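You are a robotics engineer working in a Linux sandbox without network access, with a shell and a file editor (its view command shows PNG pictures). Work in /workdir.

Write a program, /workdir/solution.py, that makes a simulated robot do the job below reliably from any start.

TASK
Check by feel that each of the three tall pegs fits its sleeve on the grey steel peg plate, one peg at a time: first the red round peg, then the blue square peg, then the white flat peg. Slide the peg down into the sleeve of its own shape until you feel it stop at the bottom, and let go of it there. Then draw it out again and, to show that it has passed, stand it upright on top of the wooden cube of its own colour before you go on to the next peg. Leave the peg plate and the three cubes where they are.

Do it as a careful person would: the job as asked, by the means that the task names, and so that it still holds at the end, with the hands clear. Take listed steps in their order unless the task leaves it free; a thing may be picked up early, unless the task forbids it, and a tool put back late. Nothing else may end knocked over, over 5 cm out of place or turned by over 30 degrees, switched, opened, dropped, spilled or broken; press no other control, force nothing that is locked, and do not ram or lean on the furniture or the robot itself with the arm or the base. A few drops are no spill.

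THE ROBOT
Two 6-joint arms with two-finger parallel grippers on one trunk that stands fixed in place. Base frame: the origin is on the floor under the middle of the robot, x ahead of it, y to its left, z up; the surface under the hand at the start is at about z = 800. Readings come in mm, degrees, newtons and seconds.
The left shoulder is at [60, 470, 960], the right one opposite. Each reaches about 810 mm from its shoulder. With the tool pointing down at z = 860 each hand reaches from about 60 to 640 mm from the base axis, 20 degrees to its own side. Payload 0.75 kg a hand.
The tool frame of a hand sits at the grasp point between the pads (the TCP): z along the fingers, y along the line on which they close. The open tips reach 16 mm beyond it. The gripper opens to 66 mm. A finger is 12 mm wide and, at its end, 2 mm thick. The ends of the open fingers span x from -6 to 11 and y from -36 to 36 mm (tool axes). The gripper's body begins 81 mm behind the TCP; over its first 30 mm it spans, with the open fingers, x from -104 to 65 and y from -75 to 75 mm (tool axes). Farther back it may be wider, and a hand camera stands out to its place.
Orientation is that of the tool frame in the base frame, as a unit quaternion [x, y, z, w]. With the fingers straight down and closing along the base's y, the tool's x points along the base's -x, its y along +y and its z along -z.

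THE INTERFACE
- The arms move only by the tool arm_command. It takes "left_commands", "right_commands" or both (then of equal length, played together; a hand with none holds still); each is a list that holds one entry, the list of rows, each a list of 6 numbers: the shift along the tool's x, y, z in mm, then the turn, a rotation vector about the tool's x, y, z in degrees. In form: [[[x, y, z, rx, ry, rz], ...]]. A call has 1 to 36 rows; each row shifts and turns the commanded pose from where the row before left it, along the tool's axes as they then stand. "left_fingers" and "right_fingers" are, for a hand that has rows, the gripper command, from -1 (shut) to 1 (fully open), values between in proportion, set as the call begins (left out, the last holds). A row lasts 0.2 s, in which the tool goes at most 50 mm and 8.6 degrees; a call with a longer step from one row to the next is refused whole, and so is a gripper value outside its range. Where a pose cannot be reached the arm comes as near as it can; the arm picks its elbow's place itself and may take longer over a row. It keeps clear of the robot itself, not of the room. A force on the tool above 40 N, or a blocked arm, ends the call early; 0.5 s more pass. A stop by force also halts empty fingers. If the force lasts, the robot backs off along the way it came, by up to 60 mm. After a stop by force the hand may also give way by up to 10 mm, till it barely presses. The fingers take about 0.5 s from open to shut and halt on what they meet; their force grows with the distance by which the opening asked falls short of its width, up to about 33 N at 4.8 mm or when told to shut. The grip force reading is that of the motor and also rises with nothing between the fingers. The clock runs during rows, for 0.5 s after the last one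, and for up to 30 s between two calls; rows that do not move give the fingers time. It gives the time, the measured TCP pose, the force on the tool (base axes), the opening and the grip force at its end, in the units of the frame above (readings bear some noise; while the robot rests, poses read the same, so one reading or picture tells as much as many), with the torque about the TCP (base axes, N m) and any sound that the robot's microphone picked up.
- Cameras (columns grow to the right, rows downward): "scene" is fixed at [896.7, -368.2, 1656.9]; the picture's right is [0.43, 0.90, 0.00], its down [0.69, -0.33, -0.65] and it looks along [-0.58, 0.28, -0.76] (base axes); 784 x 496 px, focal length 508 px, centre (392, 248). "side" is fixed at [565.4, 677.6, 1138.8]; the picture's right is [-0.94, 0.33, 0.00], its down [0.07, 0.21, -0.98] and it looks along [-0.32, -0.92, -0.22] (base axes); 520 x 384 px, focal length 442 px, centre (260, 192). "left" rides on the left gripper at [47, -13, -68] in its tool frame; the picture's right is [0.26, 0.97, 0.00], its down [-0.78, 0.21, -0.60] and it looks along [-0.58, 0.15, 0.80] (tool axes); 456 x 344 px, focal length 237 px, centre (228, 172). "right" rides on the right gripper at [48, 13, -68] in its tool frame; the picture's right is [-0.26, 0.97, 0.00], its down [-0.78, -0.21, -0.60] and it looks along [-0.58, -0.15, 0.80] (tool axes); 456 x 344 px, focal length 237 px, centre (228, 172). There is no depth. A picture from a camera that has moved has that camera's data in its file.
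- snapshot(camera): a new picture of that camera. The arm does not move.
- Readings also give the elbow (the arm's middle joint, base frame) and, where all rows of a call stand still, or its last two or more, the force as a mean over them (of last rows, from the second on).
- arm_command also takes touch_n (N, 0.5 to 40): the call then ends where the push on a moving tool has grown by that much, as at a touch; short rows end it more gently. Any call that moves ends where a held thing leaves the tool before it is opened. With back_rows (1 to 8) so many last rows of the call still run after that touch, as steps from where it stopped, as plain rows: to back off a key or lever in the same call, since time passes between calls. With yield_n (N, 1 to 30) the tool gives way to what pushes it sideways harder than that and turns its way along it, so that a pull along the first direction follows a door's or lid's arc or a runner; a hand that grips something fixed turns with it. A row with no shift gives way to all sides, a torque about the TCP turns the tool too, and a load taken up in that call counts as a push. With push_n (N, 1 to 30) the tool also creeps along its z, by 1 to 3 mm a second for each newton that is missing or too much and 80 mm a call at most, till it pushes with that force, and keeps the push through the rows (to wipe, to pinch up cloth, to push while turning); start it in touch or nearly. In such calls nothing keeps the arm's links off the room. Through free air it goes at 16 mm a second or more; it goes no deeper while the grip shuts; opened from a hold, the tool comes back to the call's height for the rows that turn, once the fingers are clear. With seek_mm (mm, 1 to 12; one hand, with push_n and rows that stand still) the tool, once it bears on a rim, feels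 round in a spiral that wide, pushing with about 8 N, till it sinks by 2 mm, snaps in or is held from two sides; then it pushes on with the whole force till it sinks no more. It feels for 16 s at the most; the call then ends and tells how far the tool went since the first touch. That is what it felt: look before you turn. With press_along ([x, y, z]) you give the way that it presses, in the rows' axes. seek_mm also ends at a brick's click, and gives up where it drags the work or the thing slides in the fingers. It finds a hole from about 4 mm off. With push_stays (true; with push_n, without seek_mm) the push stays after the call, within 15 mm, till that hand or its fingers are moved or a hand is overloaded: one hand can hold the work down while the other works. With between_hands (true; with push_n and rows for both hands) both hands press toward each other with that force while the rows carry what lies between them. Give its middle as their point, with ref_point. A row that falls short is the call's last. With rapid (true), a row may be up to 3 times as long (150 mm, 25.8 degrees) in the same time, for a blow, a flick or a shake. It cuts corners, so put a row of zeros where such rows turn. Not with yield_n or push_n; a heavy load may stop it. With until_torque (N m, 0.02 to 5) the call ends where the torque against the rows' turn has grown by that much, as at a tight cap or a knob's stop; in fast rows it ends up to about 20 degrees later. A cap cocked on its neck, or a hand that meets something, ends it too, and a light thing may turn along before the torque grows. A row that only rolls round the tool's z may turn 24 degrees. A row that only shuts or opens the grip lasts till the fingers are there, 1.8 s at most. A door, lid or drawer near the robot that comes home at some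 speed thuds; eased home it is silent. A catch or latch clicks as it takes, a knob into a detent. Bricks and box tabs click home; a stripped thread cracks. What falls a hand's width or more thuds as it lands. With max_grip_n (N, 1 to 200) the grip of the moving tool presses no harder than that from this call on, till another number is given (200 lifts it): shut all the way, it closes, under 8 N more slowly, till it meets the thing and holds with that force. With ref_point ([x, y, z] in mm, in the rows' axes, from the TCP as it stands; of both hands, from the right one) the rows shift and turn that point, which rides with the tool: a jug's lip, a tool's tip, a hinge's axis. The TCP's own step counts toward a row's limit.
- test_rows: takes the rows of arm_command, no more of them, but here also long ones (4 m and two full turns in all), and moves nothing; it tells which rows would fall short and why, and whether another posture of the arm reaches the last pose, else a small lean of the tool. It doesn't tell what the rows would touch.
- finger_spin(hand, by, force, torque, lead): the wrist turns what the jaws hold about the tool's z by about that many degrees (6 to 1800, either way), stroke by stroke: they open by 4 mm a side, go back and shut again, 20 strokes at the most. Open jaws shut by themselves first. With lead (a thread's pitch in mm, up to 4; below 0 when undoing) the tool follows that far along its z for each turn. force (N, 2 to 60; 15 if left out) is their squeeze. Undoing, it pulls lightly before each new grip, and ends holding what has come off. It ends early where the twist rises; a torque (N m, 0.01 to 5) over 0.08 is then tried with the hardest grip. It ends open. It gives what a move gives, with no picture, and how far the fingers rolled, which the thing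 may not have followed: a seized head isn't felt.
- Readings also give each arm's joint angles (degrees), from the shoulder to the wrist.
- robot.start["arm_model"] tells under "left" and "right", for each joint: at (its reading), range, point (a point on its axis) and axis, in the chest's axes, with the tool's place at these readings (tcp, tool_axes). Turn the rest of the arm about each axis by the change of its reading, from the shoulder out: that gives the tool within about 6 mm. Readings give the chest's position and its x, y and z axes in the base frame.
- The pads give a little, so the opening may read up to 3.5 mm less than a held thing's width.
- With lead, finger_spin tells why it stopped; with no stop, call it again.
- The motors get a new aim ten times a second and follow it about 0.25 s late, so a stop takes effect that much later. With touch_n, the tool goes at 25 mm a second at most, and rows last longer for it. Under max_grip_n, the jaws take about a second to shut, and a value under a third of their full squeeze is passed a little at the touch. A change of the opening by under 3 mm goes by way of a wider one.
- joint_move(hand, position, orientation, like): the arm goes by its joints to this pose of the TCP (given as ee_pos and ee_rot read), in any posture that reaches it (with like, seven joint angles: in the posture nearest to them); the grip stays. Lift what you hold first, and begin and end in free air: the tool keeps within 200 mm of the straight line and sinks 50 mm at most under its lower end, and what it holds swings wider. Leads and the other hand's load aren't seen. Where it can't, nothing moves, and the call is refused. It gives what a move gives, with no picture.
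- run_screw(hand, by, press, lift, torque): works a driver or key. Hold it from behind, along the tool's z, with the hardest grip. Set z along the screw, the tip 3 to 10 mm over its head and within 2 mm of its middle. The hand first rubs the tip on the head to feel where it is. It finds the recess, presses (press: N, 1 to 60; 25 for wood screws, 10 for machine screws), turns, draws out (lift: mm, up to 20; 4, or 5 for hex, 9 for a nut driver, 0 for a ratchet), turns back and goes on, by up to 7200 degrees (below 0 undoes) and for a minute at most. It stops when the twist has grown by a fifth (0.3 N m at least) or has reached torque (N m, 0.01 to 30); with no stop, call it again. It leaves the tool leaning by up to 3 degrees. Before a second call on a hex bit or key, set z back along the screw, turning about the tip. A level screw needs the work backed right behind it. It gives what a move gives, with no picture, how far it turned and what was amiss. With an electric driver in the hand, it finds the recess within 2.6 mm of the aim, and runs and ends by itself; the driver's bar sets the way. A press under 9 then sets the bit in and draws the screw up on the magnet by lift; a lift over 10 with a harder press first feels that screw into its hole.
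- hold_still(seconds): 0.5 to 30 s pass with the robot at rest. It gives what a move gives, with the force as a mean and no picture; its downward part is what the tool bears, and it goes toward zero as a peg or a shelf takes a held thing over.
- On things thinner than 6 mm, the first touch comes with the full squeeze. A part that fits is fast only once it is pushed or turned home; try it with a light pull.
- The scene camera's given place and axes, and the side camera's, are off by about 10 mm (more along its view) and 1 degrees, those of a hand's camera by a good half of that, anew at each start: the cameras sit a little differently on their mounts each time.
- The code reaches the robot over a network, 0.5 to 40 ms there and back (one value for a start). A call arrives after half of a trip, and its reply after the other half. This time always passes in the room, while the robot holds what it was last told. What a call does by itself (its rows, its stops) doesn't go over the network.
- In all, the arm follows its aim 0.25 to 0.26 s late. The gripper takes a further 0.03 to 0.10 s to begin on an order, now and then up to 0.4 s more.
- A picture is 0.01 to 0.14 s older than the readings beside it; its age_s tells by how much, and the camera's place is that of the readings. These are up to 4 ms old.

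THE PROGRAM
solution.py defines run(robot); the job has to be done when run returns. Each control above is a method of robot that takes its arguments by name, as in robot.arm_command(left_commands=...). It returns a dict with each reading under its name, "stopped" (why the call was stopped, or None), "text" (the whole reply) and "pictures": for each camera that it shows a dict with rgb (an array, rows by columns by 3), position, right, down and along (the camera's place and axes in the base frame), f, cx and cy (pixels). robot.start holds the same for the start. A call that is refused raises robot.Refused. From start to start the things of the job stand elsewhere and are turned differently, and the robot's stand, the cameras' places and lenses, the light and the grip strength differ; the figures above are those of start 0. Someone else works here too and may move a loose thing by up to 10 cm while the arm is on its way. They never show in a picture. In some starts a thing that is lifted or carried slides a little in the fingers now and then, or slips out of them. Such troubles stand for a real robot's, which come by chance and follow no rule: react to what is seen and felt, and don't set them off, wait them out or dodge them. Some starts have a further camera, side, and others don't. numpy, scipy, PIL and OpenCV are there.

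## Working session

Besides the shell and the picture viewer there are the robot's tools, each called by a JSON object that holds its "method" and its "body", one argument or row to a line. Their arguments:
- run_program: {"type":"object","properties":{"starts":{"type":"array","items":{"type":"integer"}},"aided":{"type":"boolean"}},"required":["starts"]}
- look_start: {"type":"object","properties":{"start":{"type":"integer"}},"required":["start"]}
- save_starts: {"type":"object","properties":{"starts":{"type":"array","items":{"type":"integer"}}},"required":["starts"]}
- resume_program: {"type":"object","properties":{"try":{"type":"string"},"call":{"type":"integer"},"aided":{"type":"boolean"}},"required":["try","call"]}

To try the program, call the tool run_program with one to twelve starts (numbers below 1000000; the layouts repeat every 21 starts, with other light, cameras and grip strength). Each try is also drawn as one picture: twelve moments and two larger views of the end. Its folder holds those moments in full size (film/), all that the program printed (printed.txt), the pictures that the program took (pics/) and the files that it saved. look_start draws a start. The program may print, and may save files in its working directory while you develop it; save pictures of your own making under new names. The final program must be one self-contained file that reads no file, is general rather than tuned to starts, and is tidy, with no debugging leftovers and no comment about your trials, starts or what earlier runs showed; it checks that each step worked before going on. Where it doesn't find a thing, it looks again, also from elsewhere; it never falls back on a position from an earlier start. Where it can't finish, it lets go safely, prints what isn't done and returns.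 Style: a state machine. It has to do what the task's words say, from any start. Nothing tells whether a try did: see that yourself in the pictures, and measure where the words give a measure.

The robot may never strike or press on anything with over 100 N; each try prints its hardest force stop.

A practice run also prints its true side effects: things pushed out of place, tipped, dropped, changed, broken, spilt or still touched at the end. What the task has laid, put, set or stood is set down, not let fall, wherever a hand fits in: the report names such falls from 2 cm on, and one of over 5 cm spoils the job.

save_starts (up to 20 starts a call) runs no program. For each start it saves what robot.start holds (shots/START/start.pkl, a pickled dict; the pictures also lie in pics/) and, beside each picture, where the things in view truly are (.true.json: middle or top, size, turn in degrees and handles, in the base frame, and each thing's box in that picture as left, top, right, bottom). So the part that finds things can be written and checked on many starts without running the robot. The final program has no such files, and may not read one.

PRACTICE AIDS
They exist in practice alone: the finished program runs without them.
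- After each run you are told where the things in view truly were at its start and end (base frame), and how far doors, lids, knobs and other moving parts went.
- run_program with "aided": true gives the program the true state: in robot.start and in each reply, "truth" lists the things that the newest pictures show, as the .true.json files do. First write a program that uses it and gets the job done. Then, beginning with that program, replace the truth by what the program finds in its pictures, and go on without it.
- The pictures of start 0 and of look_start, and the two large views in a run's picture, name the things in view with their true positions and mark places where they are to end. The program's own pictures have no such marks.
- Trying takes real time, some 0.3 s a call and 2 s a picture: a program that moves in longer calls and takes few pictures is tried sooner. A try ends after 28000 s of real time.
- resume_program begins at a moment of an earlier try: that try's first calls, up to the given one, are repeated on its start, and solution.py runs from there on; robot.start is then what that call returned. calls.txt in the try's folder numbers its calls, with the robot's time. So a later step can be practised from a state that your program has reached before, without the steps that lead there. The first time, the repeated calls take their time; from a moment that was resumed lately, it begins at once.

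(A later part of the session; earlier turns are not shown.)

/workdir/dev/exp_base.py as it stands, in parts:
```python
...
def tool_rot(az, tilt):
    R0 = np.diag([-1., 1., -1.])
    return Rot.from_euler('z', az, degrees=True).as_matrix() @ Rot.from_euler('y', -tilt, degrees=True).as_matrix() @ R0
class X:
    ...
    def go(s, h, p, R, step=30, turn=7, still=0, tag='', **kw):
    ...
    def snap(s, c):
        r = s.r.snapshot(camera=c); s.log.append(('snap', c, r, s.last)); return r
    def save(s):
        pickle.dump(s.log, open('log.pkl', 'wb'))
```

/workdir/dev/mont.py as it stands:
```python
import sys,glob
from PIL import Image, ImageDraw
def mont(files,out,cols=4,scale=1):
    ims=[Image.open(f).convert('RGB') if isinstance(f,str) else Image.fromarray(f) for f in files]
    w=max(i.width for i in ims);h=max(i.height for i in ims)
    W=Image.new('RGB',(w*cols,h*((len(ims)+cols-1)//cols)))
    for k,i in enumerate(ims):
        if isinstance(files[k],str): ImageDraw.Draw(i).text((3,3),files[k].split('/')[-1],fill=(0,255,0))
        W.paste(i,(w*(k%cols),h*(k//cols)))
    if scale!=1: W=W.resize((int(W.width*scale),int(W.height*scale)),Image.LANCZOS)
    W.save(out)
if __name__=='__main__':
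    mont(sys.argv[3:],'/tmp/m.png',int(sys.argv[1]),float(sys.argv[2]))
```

View /tmp/m.png

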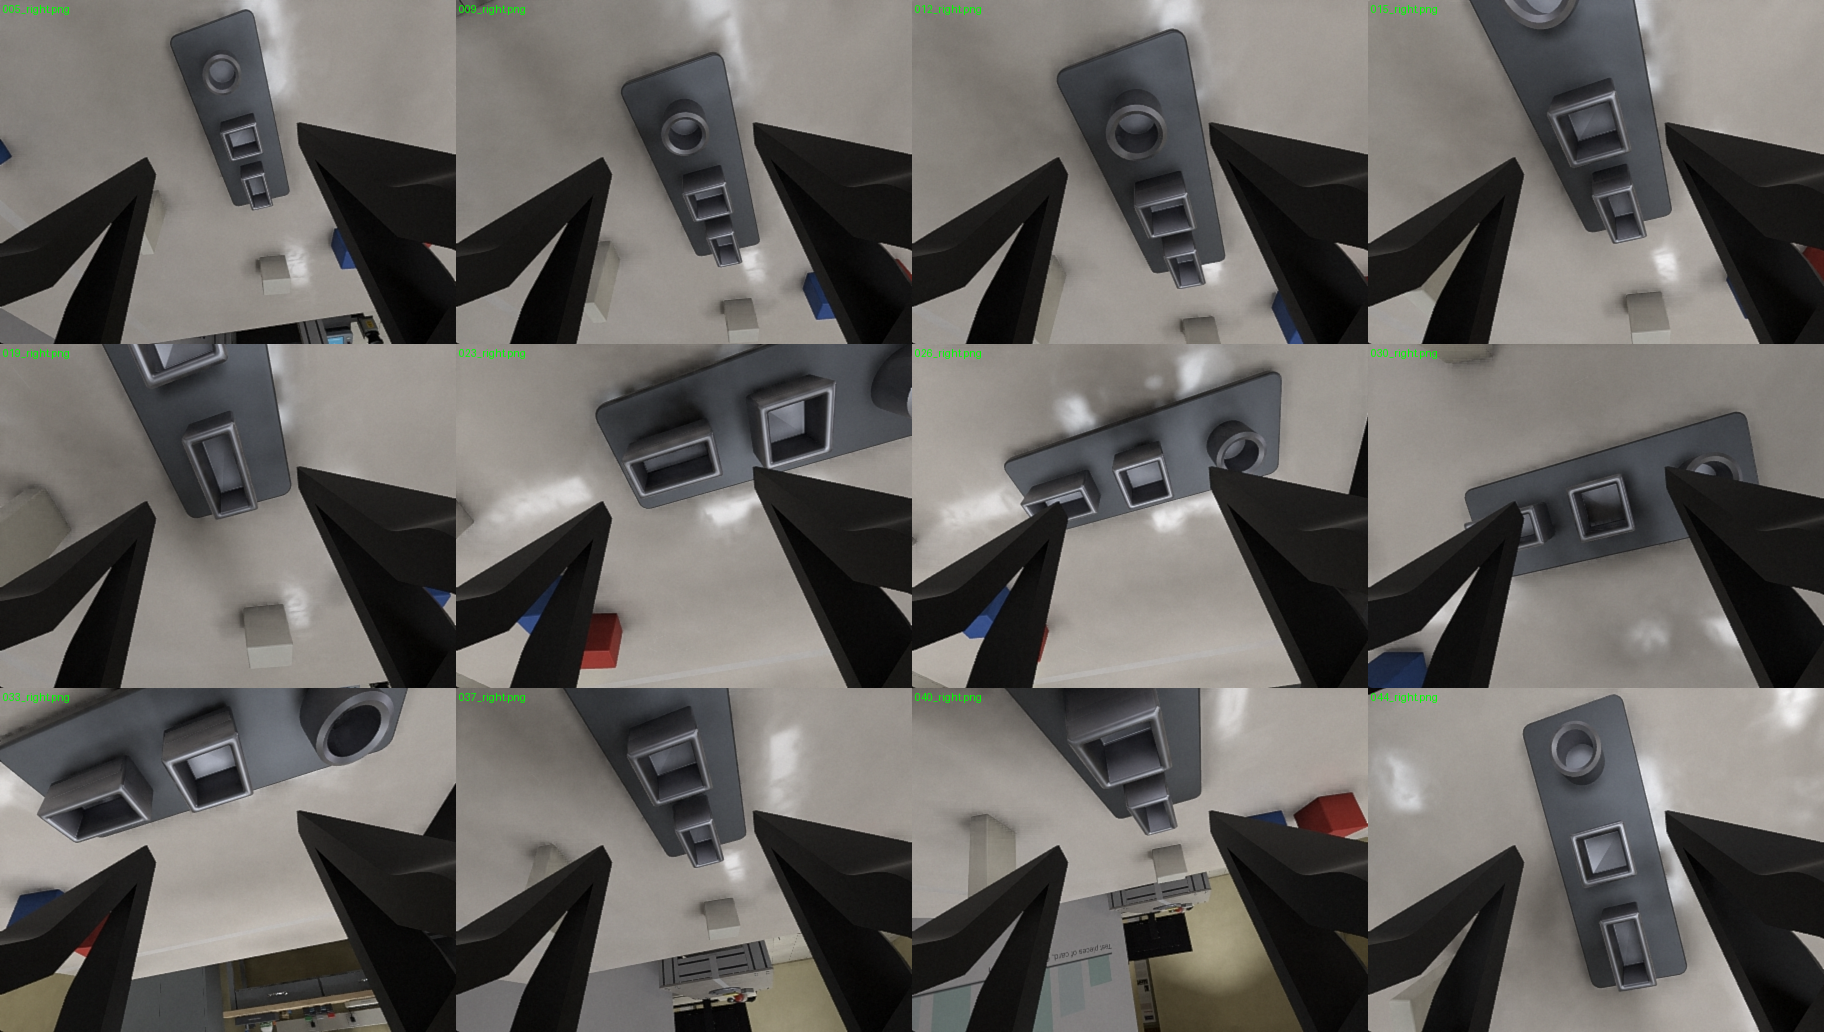

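```bash
cd /workdir && python3 -c "
from PIL import Image
a=Image.open('runs/002_start0/pics/033_right.png').crop((0,0,420,170)).resize((1680,680),Image.BICUBIC)
b=Image.open('runs/002_start0/pics/012_right.png').crop((140,20,300,170)).resize((640,600),Image.BICUBIC)
c=Image.open('runs/002_start0/pics/023_right.png').crop((130,20,390,170)).resize((1040,600),Image.BICUBIC)
W=Image.new('RGB',(1680,1280));W.paste(a,(0,0));W.paste(b,(0,680));W.paste(c,(640,680));W.save('/tmp/m.png')"
```

```text
(no output)
```

View /tmp/m.png

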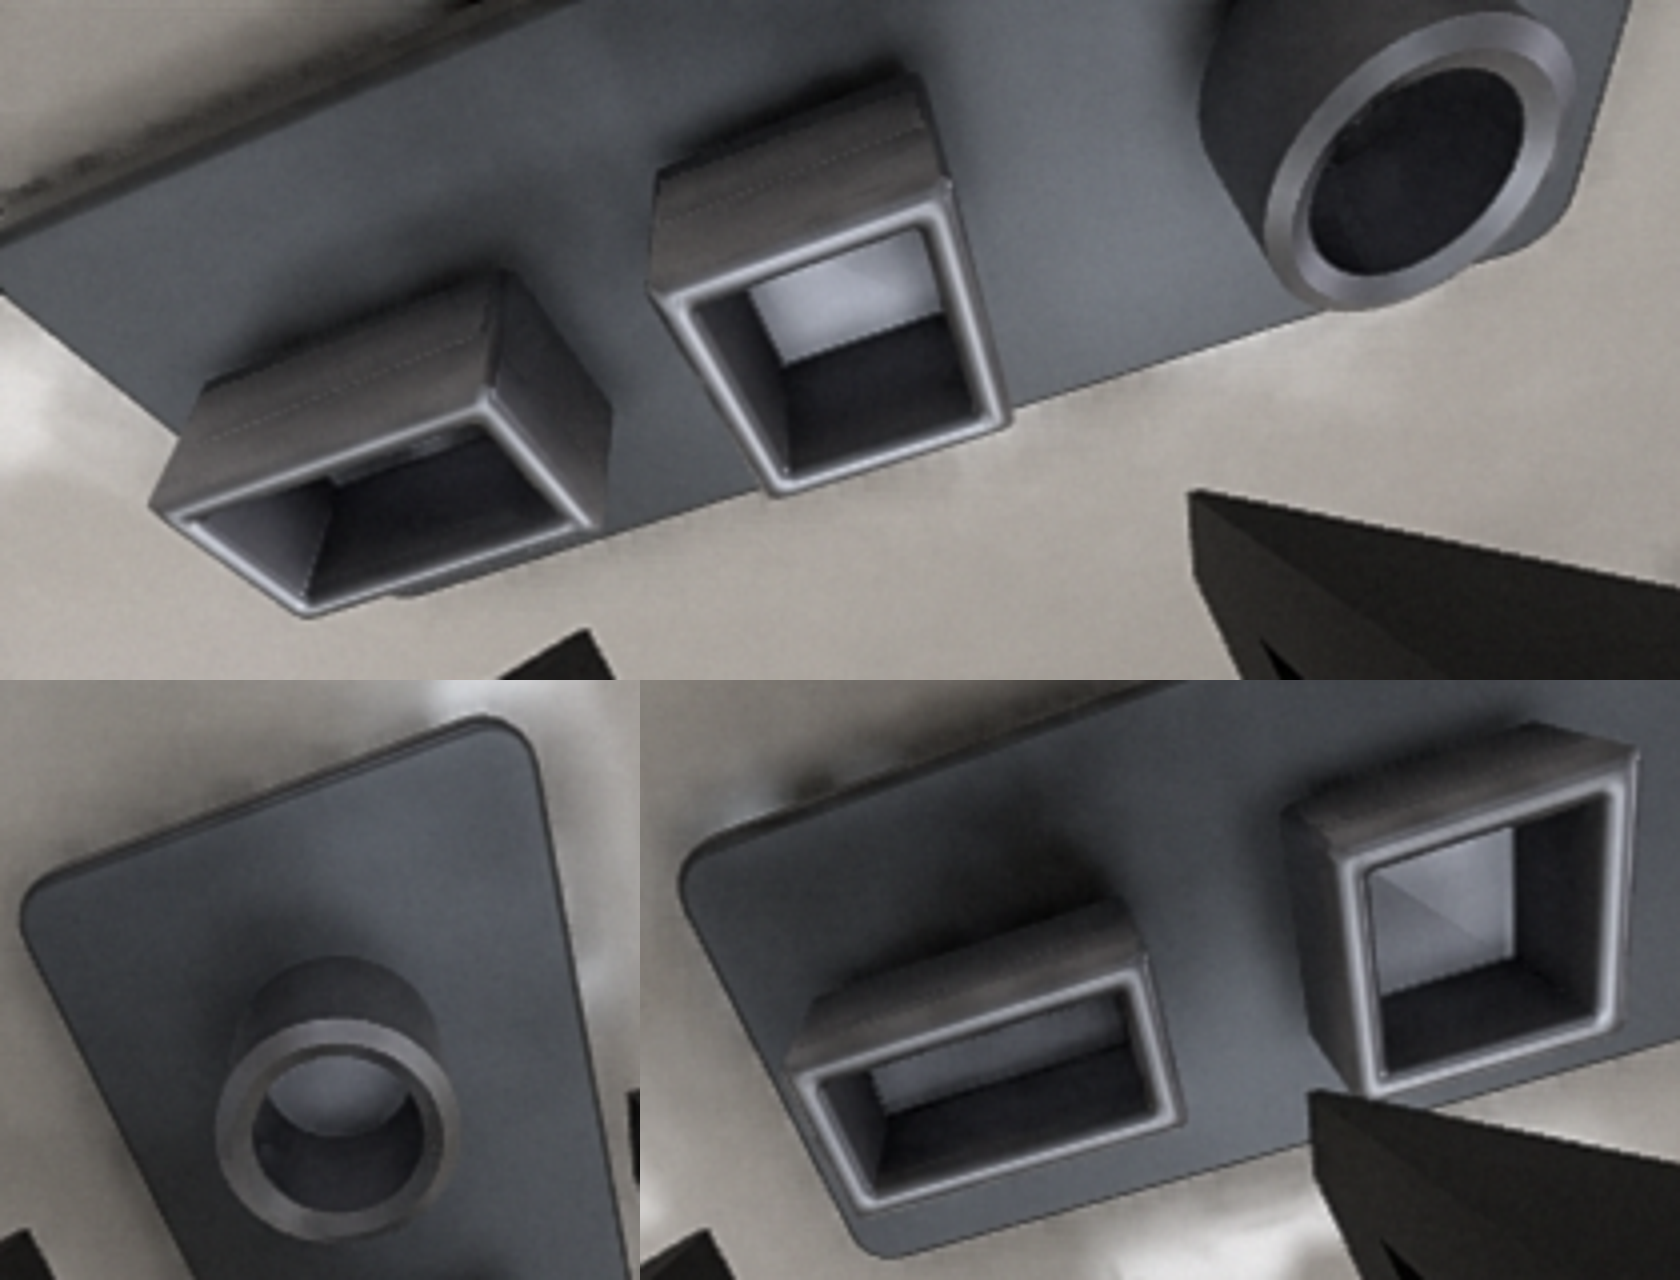

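```bash
cd /workdir && mkdir -p src && cat > dev/vis0.py <<'E'
import numpy as np, cv2, pickle, json
from scipy.spatial.transform import Rotation as Rot
from scipy.ndimage import gaussian_filter1d
np.set_printoptions(precision=2, suppress=True, linewidth=200)
def pose(p=(0,0,0), R=None):
    T=np.eye(4); T[:3,3]=p
    if R is not None: T[:3,:3]=R
    return T
def rot(v): return cv2.Rodrigues(np.radians(np.asarray(v,float)))[0]
def twist(v): return pose(v[:3], rot(v[3:]))
def untwist(T): return np.r_[T[:3,3], np.degrees(Rot.from_matrix(T[:3,:3]).as_rotvec())]
inv=np.linalg.inv
def app(T,P): return P@T[:3,:3].T+T[:3,3]
def rect(a,b,x=0): return np.array([[a,-b],[a,b],[-a,b],[-a,-b]])/2+[x,0]
def circ(r,x=0,n=32):
    t=np.arange(n)*2*np.pi/n; return np.c_[x+r*np.cos(t),r*np.sin(t)]
def rrect(a,b,r):
    o=[]
    for k,c in enumerate(rect(a-2*r,b-2*r)):
        t=np.radians(90*k-90+np.linspace(0,90,5)); o.append(c+r*np.c_[np.cos(t),np.sin(t)])
    return np.vstack(o)
class Prism:
    def __init__(s,o,z0,z1):
        n=len(o); lo=np.c_[o,np.full(n,z0)]; hi=np.c_[o,np.full(n,z1)]
        d=np.roll(lo,-1,0)-lo; N=np.c_[d[:,1],-d[:,0],np.zeros(n)]; N/=np.linalg.norm(N,axis=1)[:,None]
        s.N=np.vstack([N,[0,0,-1],[0,0,1]]); s.D=np.r_[(N*lo).sum(1),-z0,z1]
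        i=np.arange(n)
        s.A=np.vstack([lo,hi,lo]); s.B=np.vstack([np.roll(lo,-1,0),np.roll(hi,-1,0),hi])
        s.F=np.vstack([np.c_[i,i*0+n],np.c_[i,i*0+n+1],np.c_[i,(i-1)%n]])
        s.crease=np.r_[np.ones(2*n,bool),np.full(n,n<=4)]
    def edges(s,eye):
        f=s.N@eye>s.D; a,b=f[s.F].T
        return a^b, a&b&s.crease
    def hides(s,eye,P,grow=-0.3):
        num=s.D+grow-s.N@eye; den=(P-eye)@s.N.T
        with np.errstate(all='ignore'): t=num/den
        t0=np.where(den<0,t,0).max(1); t1=np.where(den>0,t,1).min(1)
        return t0<np.minimum(t1,1)
def campose(p):
    R=np.c_[p['right'],p['down'],p['along']]; u,_,v=np.linalg.svd(R); return pose(p['position'],u@v)
def proj(p,X): return X[:,:2]/X[:,2:]*p['f']+[p['cx']-.5,p['cy']-.5]
def sample(A,B,step):
    L=np.linalg.norm(B-A,axis=1); n=np.maximum(1,np.round(L/step)).astype(int); e=np.repeat(np.arange(len(A)),n)
    t=(np.arange(n.sum())-np.repeat(np.cumsum(n)-n,n)+.5)/n[e]
    return e,t
def draw(p,C,items,scale=3,img=None):
    if img is None: img=cv2.resize(p['rgb'],None,fx=scale,fy=scale,interpolation=cv2.INTER_CUBIC)
    for prs,T in items:
        M=inv(C)@T; eye=inv(M)[:3,3]
        for pr in prs:
            a,b=pr.edges(eye); k=a|b
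            e,t=sample(pr.A[k],pr.B[k],2); P=pr.A[k][e]+(pr.B[k]-pr.A[k])[e]*t[:,None]
            ok=np.ones(len(P),bool)
            for q in prs: ok&=~q.hides(eye,P)
            X=app(M,P[ok]); X=X[X[:,2]>5]
            for u in (proj(p,X)+.5)*scale-.5:
                if abs(u).max()<5000: cv2.circle(img,(int(round(u[0])),int(round(u[1]))),1,(0,255,0),-1)
    return img
PLATE=[Prism(rrect(220,80,8),0,8),Prism(circ(16.3,-70),8,36),Prism(rect(36,36),8,37),Prism(rect(52,26,70),8,37)]
SH={'peg plate':PLATE,'red round peg':[Prism(circ(10.5),0,75)],'blue square peg':[Prism(rect(25,25),0,75)],'white flat peg':[Prism(rect(41,15),0,75)]}
for c in ('red','blue','white'): SH[c+' wooden block']=[Prism(rect(45,45),0,45)]
def items(truth): return [(SH[t['name']],pose([*t['centre'][:2],t['foot_top_z'][0]],rot([0,0,t['yaw']]))) for t in truth if t['name'] in SH]
E
cat > /tmp/a.py <<'E'
import sys; sys.path.insert(0,'dev')
from vis0 import *
from mont import mont
L=pickle.load(open('runs/002_start0/log.pkl','rb'))
it=items(L[0][1]['truth'])
S=[l for l in L if l[0]=='snap' and l[1]=='right']
o=[]
for l in [S[i] for i in (0,2,6,7,9,12)]:
    p=l[2]['pictures']['right']; o.append(draw(p,campose(p),it,1))
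for s in (1,2,6,9,16,18):
    d=pickle.load(open(f'shots/{s}/start.pkl','rb')); it=items(json.load(open(f'shots/{s}/pics/000_scene.true.json'))['things'])
    p=d['pictures']['left']; o.append(draw(p,campose(p),it,1))
mont(o,'/tmp/m.png',4)
E
python3 /tmp/a.py
```

```text
(no output)
```

View /tmp/m.png

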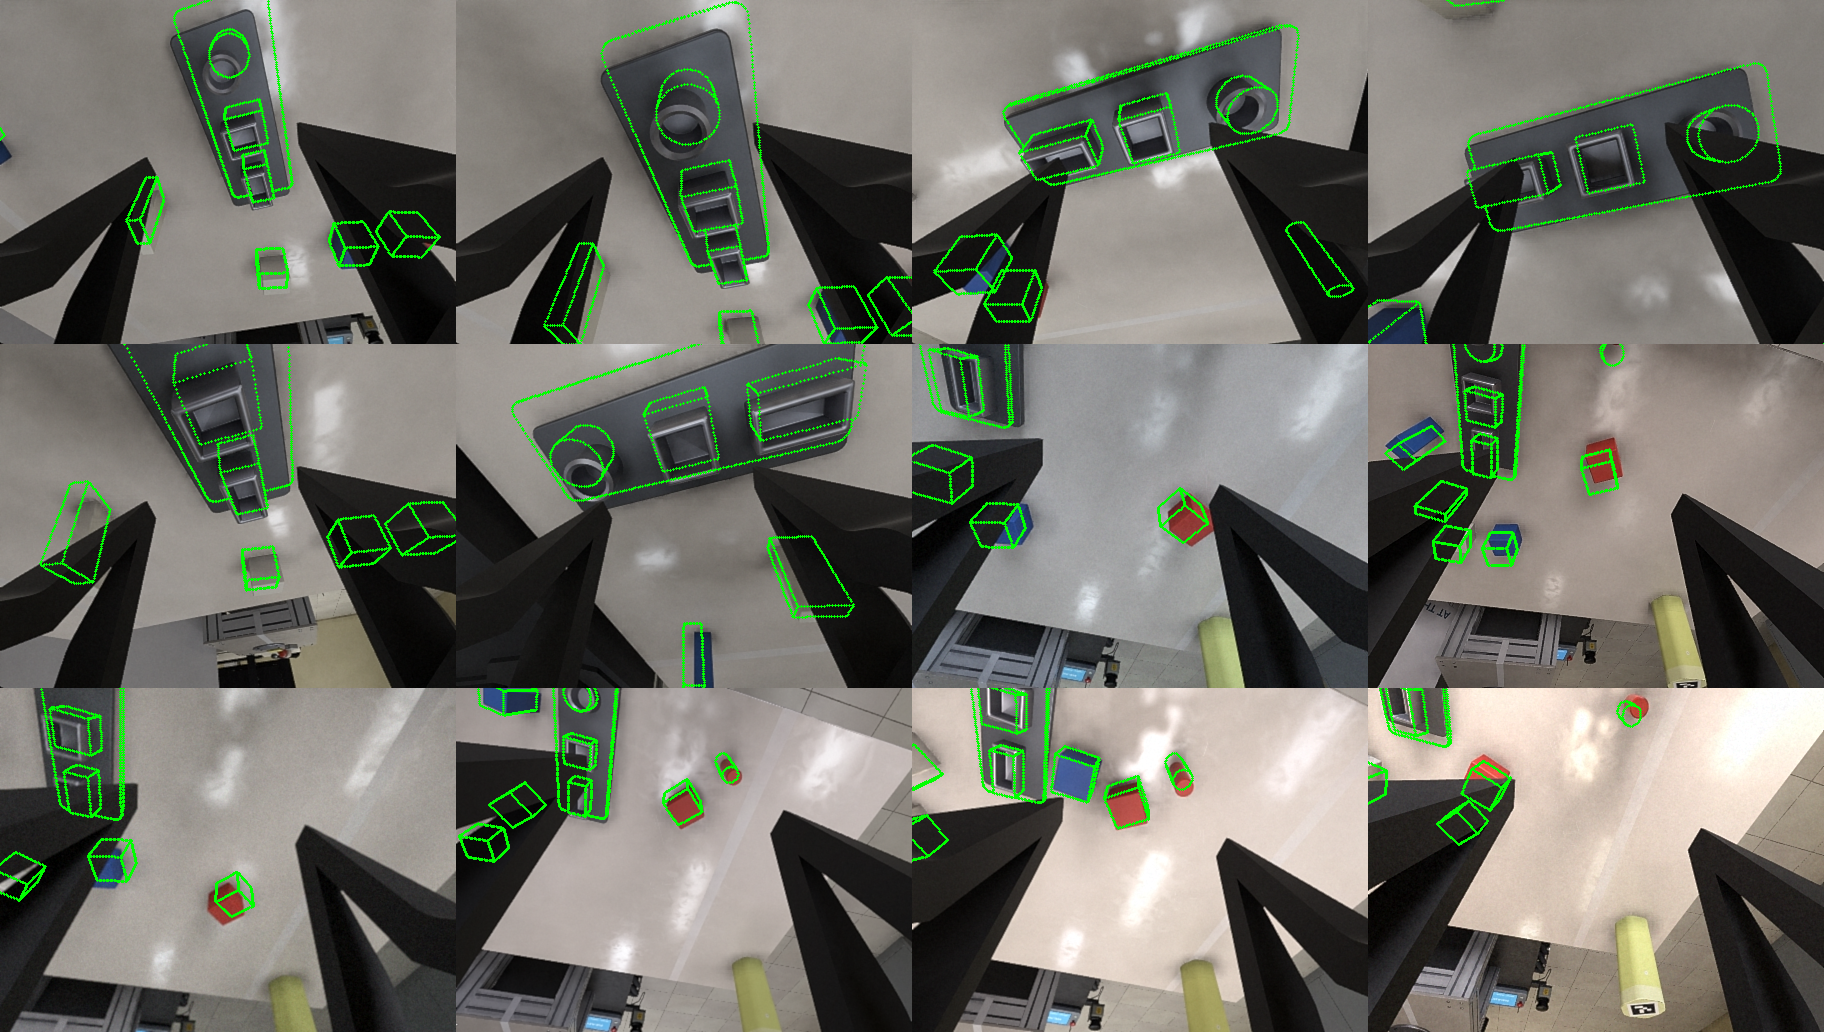

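```bash
cd /workdir && cat > /tmp/a.py <<'E'
import sys; sys.path.insert(0,'dev')
from vis0 import *
for s in (0,5):
  d=pickle.load(open(f'shots/{s}/start.pkl','rb'))
  for h in ('left','right'):
    m=d['arm_model'][h]; T=np.eye(4)
    for j in range(7):
        p=app(T,np.array(m['point'][j])); a=T[:3,:3]@m['axis'][j]
        if j==2: continue
        print(h,j,p,a*100)
        R=rot(np.array(m['axis'][j])*-m['at'][j]); c=np.array(m['point'][j])
        T=T@pose(c-R@c,R)
    print((T@pose(m['tcp'],np.array(m['tool_axes']).T))[:3].round(3).tolist())
    Tt=pose(d[h+'_ee_pos'],Rot.from_quat(d[h+'_ee_rot']).as_matrix())
    print('cam',(inv(Tt)@campose(d['pictures'][h]))[:3].round(3).tolist())
for s in range(20):
  d=pickle.load(open(f'shots/{s}/start.pkl','rb'))
  print([untwist(inv(pose(d[h+'_ee_pos'],Rot.from_quat(d[h+'_ee_rot']).as_matrix()))@campose(d['pictures'][h])).round(1).tolist() for h in ('left','right')], d['pictures']['side']['position'])
E
python3 /tmp/a.py
```

```text
left 0 [ 60. 470. -48.] [   0.    0. -100.]
left 1 [ 60. 470.   0.] [  0.01 100.     0.  ]
left 3 [119.56 470.   300.03] [  0.01 100.    -0.  ]
left 4 [119.62 470.04 500.02] [  -0.01   -0.   -100.  ]
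left 5 [119.6  470.03 600.  ] [  0. 100.   0.]
left 6 [119.54 470.01 704.71] [  -0.    0. -100.]
[[1.0, 0.001, -0.001, 119.533], [-0.001, 1.0, -0.0, 470.076], [0.001, -0.0, 1.0, 799.727]]
cam [[0.258, -0.776, -0.576, 47.46], [0.966, 0.207, 0.154, -12.871], [-0.0, -0.596, 0.803, -68.488]]
right 0 [  60.  -470.   -48.1] [  0.   0. 100.]
right 1 [  60. -470.    0.] [  0.01 100.     0.  ]
right 3 [ 119.53 -469.97  299.97] [  0.01 100.    -0.  ]
right 4 [ 119.51 -469.96  500.  ] [ -0.   0. 100.]
right 5 [ 119.5  -469.96  600.01] [  0.   100.    -0.01]
right 6 [ 119.5  -470.01  704.71] [  0.01   0.   100.  ]
[[1.0, -0.001, -0.001, 119.435], [0.001, 1.0, 0.0, -470.016], [0.001, -0.0, 1.0, 799.718]]
cam [[-0.255, -0.776, -0.577, 48.109], [0.967, -0.203, -0.153, 11.891], [0.002, -0.597, 0.802, -67.985]]
left 0 [ 60. 470. -48.] [   0.    0. -100.]
left 1 [ 60. 470.   0.] [ -0. 100.   0.]
left 3 [119.54 469.98 299.97] [ -0. 100.  -0.]
left 4 [119.52 470.02 500.05] [  -0.    0. -100.]
left 5 [119.51 469.96 600.02] [  0. 100.  -0.]
left 6 [119.5  470.01 704.83] [  -0.   -0. -100.]
[[1.0, 0.001, -0.001, 119.451], [-0.001, 1.0, 0.0, 470.011], [0.001, -0.0, 1.0, 799.737]]
cam [[0.256, -0.776, -0.577, 47.649], [0.967, 0.205, 0.153, -12.451], [-0.001, -0.597, 0.803, -68.523]]
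right 0 [  60.  -470.   -48.1] [  0.   0. 100.]
right 1 [  60. -470.    0.] [ -0.01 100.     0.  ]
right 3 [ 119.56 -470.    300.02] [ -0.01 100.    -0.  ]
right 4 [ 119.58 -470.    499.99] [ -0.01   0.   100.  ]
right 5 [ 119.54 -470.03  600.01] [ -0.01 100.    -0.  ]
right 6 [ 119.58 -469.95  704.72] [  0.   0. 100.]
[[1.0, -0.001, -0.001, 119.444], [0.001, 1.0, 0.0, -470.013], [0.001, -0.0, 1.0, 799.721]]
cam [[-0.256, -0.776, -0.576, 48.082], [0.967, -0.205, -0.153, 12.951], [0.001, -0.596, 0.803, -68.018]]
[[47.5, -12.9, -68.5, -31.2, -23.9, 72.4], [48.1, 11.9, -68.0, -25.7, -33.4, 100.7]] [ 565.4  677.6 1138.8]
[[47.2, -13.0, -68.8, -31.1, -23.9, 72.4], [47.8, 11.5, -67.5, -25.7, -33.4, 100.7]] [ 359.   821.6 1175.7]
[[48.0, -12.5, -68.6, -31.2, -24.0, 72.5], [47.3, 13.5, -67.5, -25.6, -33.4, 100.8]] [ 725.8 1013.9 1339.6]
[[47.6, -12.4, -68.6, -31.2, -23.9, 72.4], [48.0, 13.3, -67.5, -25.8, -33.4, 100.8]] [ 129.8  888.2 1133.3]
[[47.6, -13.0, -68.3, -31.1, -24.0, 72.4], [46.7, 12.5, -66.1, -25.6, -33.3, 100.8]] [ 238.3  860.  1143. ]
[[47.6, -12.5, -68.5, -31.2, -24.0, 72.5], [48.1, 13.0, -68.0, -25.6, -33.4, 100.8]] [ 693.2  727.6 1243.9]
[[47.6, -12.4, -68.5, -31.2, -24.1, 72.4], [47.2, 13.3, -67.9, -25.7, -33.4, 100.8]] [ 937.4  509.7 1207.4]
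[[47.0, -12.7, -68.6, -31.2, -24.0, 72.5], [47.2, 11.8, -67.9, -25.7, -33.4, 100.9]] [ 873.9  567.2 1159.3]
[[47.5, -12.7, -68.1, -31.1, -24.0, 72.3], [47.4, 13.5, -67.9, -25.6, -33.4, 100.7]] [ 544.6 1144.  1380.7]
[[48.5, -13.0, -67.9, -31.1, -23.9, 72.4], [48.0, 12.0, -68.0, -25.6, -33.3, 100.8]] [ 195.3 1195.3 1281.3]
[[47.5, -12.7, -68.4, -31.1, -23.9, 72.5], [48.5, 12.2, -67.6, -25.6, -33.3, 100.8]] [ 882.9 -841.8 1368.2]
[[47.2, -12.4, -68.6, -31.1, -23.8, 72.5], [47.2, 11.7, -67.9, -25.7, -33.1, 100.9]] [ 720.2  656.6 1296.8]
[[47.5, -12.4, -68.4, -31.1, -23.9, 72.4], [46.9, 12.9, -67.9, -25.7, -33.4, 100.9]] [ 746.7  749.9 1179.7]
[[47.4, -12.8, -68.3, -31.1, -23.9, 72.5], [48.9, 12.1, -67.3, -25.7, -33.4, 100.9]] [ 569.2 -855.5 1237.9]
[[46.9, -12.1, -68.6, -31.2, -24.0, 72.4], [46.8, 12.0, -67.9, -25.7, -33.2, 100.8]] [ 954.1 -371.4 1295.9]
[[47.1, -12.6, -68.3, -31.1, -24.0, 72.5], [47.1, 12.2, -67.8, -25.8, -33.5, 100.7]] [ 574.  -664.8 1121.7]
[[47.5, -13.0, -68.4, -31.3, -23.8, 72.5], [48.4, 11.9, -67.7, -25.7, -33.2, 100.8]] [ 729.   664.8 1167.3]
[[47.5, -12.6, -68.4, -31.3, -24.0, 72.5], [47.6, 11.7, -68.0, -25.6, -33.3, 100.9]] [ 867.8 -543.3 1198.1]
[[47.5, -12.3, -68.7, -31.0, -24.0, 72.4], [47.8, 13.6, -67.8, -25.5, -33.3, 100.7]] [ 689.4  834.7 1189.3]
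[[47.6, -12.8, -68.9, -31.3, -23.9, 72.5], [48.6, 12.7, -67.6, -25.7, -33.3, 100.9]] [ 772.3  761.5 1127.3]
```

```bash
cd /workdir && cat > dev/kin0.py <<'E'
SIDE = {'left': 1, 'right': -1}
def Rz(a): return Rot.from_euler('z', a, degrees=True).as_matrix()
def Ry(a): return Rot.from_euler('y', a, degrees=True).as_matrix()
def ik(h, p, R):
    w = np.asarray(p) - 199.7 * R[:, 2] - [60, 470 * SIDE[h], 960]
    r = np.hypot(w[0], w[1]); d = np.linalg.norm(w); a, b = np.hypot(59.55, 300), 300; off = np.degrees(np.arctan2(59.55, 300))
    if d >= a + b: return None, d
    q1 = np.degrees(np.arctan2(w[1], w[0]))
    q2 = np.degrees(np.arctan2(r, w[2]) - np.arccos((a*a + d*d - b*b) / (2*a*d))) - off
    q3 = np.degrees(np.arccos((d*d - a*a - b*b) / (2*a*b))) + off
    M = (Rz(q1) @ Ry(q2 + q3)).T @ R
    return np.r_[q1, q2, q3, np.degrees([np.arctan2(M[1, 2], M[0, 2]), np.arccos(np.clip(M[2, 2], -1, 1)), np.arctan2(M[2, 1], -M[2, 0])])], d
E
cat dev/exp_base.py dev/kin0.py - > solution.py <<'E'
def run(robot):
    x = X(robot)
    T = {t['name']: t for t in robot.start['truth']}
    c = np.array(T['peg plate']['centre']); c[2] = 800
    rng = np.random.default_rng(int(abs(c[1])))
    park = {h: ([300, 480 * SIDE[h], 1080], tool_rot(0, 0)) for h in SIDE}
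    for h in SIDE: x.go(h, *park[h])
    x.snap('scene')
    for h in SIDE:
        n = 0
        for k in range(20000):
            if n >= 22: break
            az0 = np.degrees(np.arctan2(c[1] - 470 * SIDE[h], c[0] - 60))
            az = az0 + rng.uniform(-110, 110); tilt = rng.uniform(-35, 35)
            R = tool_rot(az, tilt)
            look = R @ [-0.42, 0, 0.9]
            p = c + [rng.uniform(-40, 40), 0, 20] - look * rng.uniform(160, 300) - R @ [47, 0, -68]
            low = min((p + R @ [a, 0, -81])[2] for a in (-104, 65))
            q, d = ik(h, p, R)
            if q is None or d > 598 or p[2] < 915 or low < 920 or p[0] < 230 or not 30 < q[4] < 120 or abs(q[5]) > 120 or q[1] > 68: continue
            n += 1
            x.go(h, p, R, still=2, tag='%s d%.0f %s' % (h, d, q))
            if x.last['stopped']:
                print(x.last['text']); x.cmd[h] = x.pose(h)
            x.snap(h)
        x.go(h, [300, 400 * SIDE[h], 930], tool_rot(-20 * SIDE[h], -25))
        for f in (1, 0.6, 0.25, -0.25, -0.55, -1, 1):
            x.go(h, *x.cmd[h], still=3, **{h + '_fingers': f}, tag='f %s' % f); x.snap(h)
        x.go(h, *park[h])
    x.save()
E
```

```text
(no output)
```

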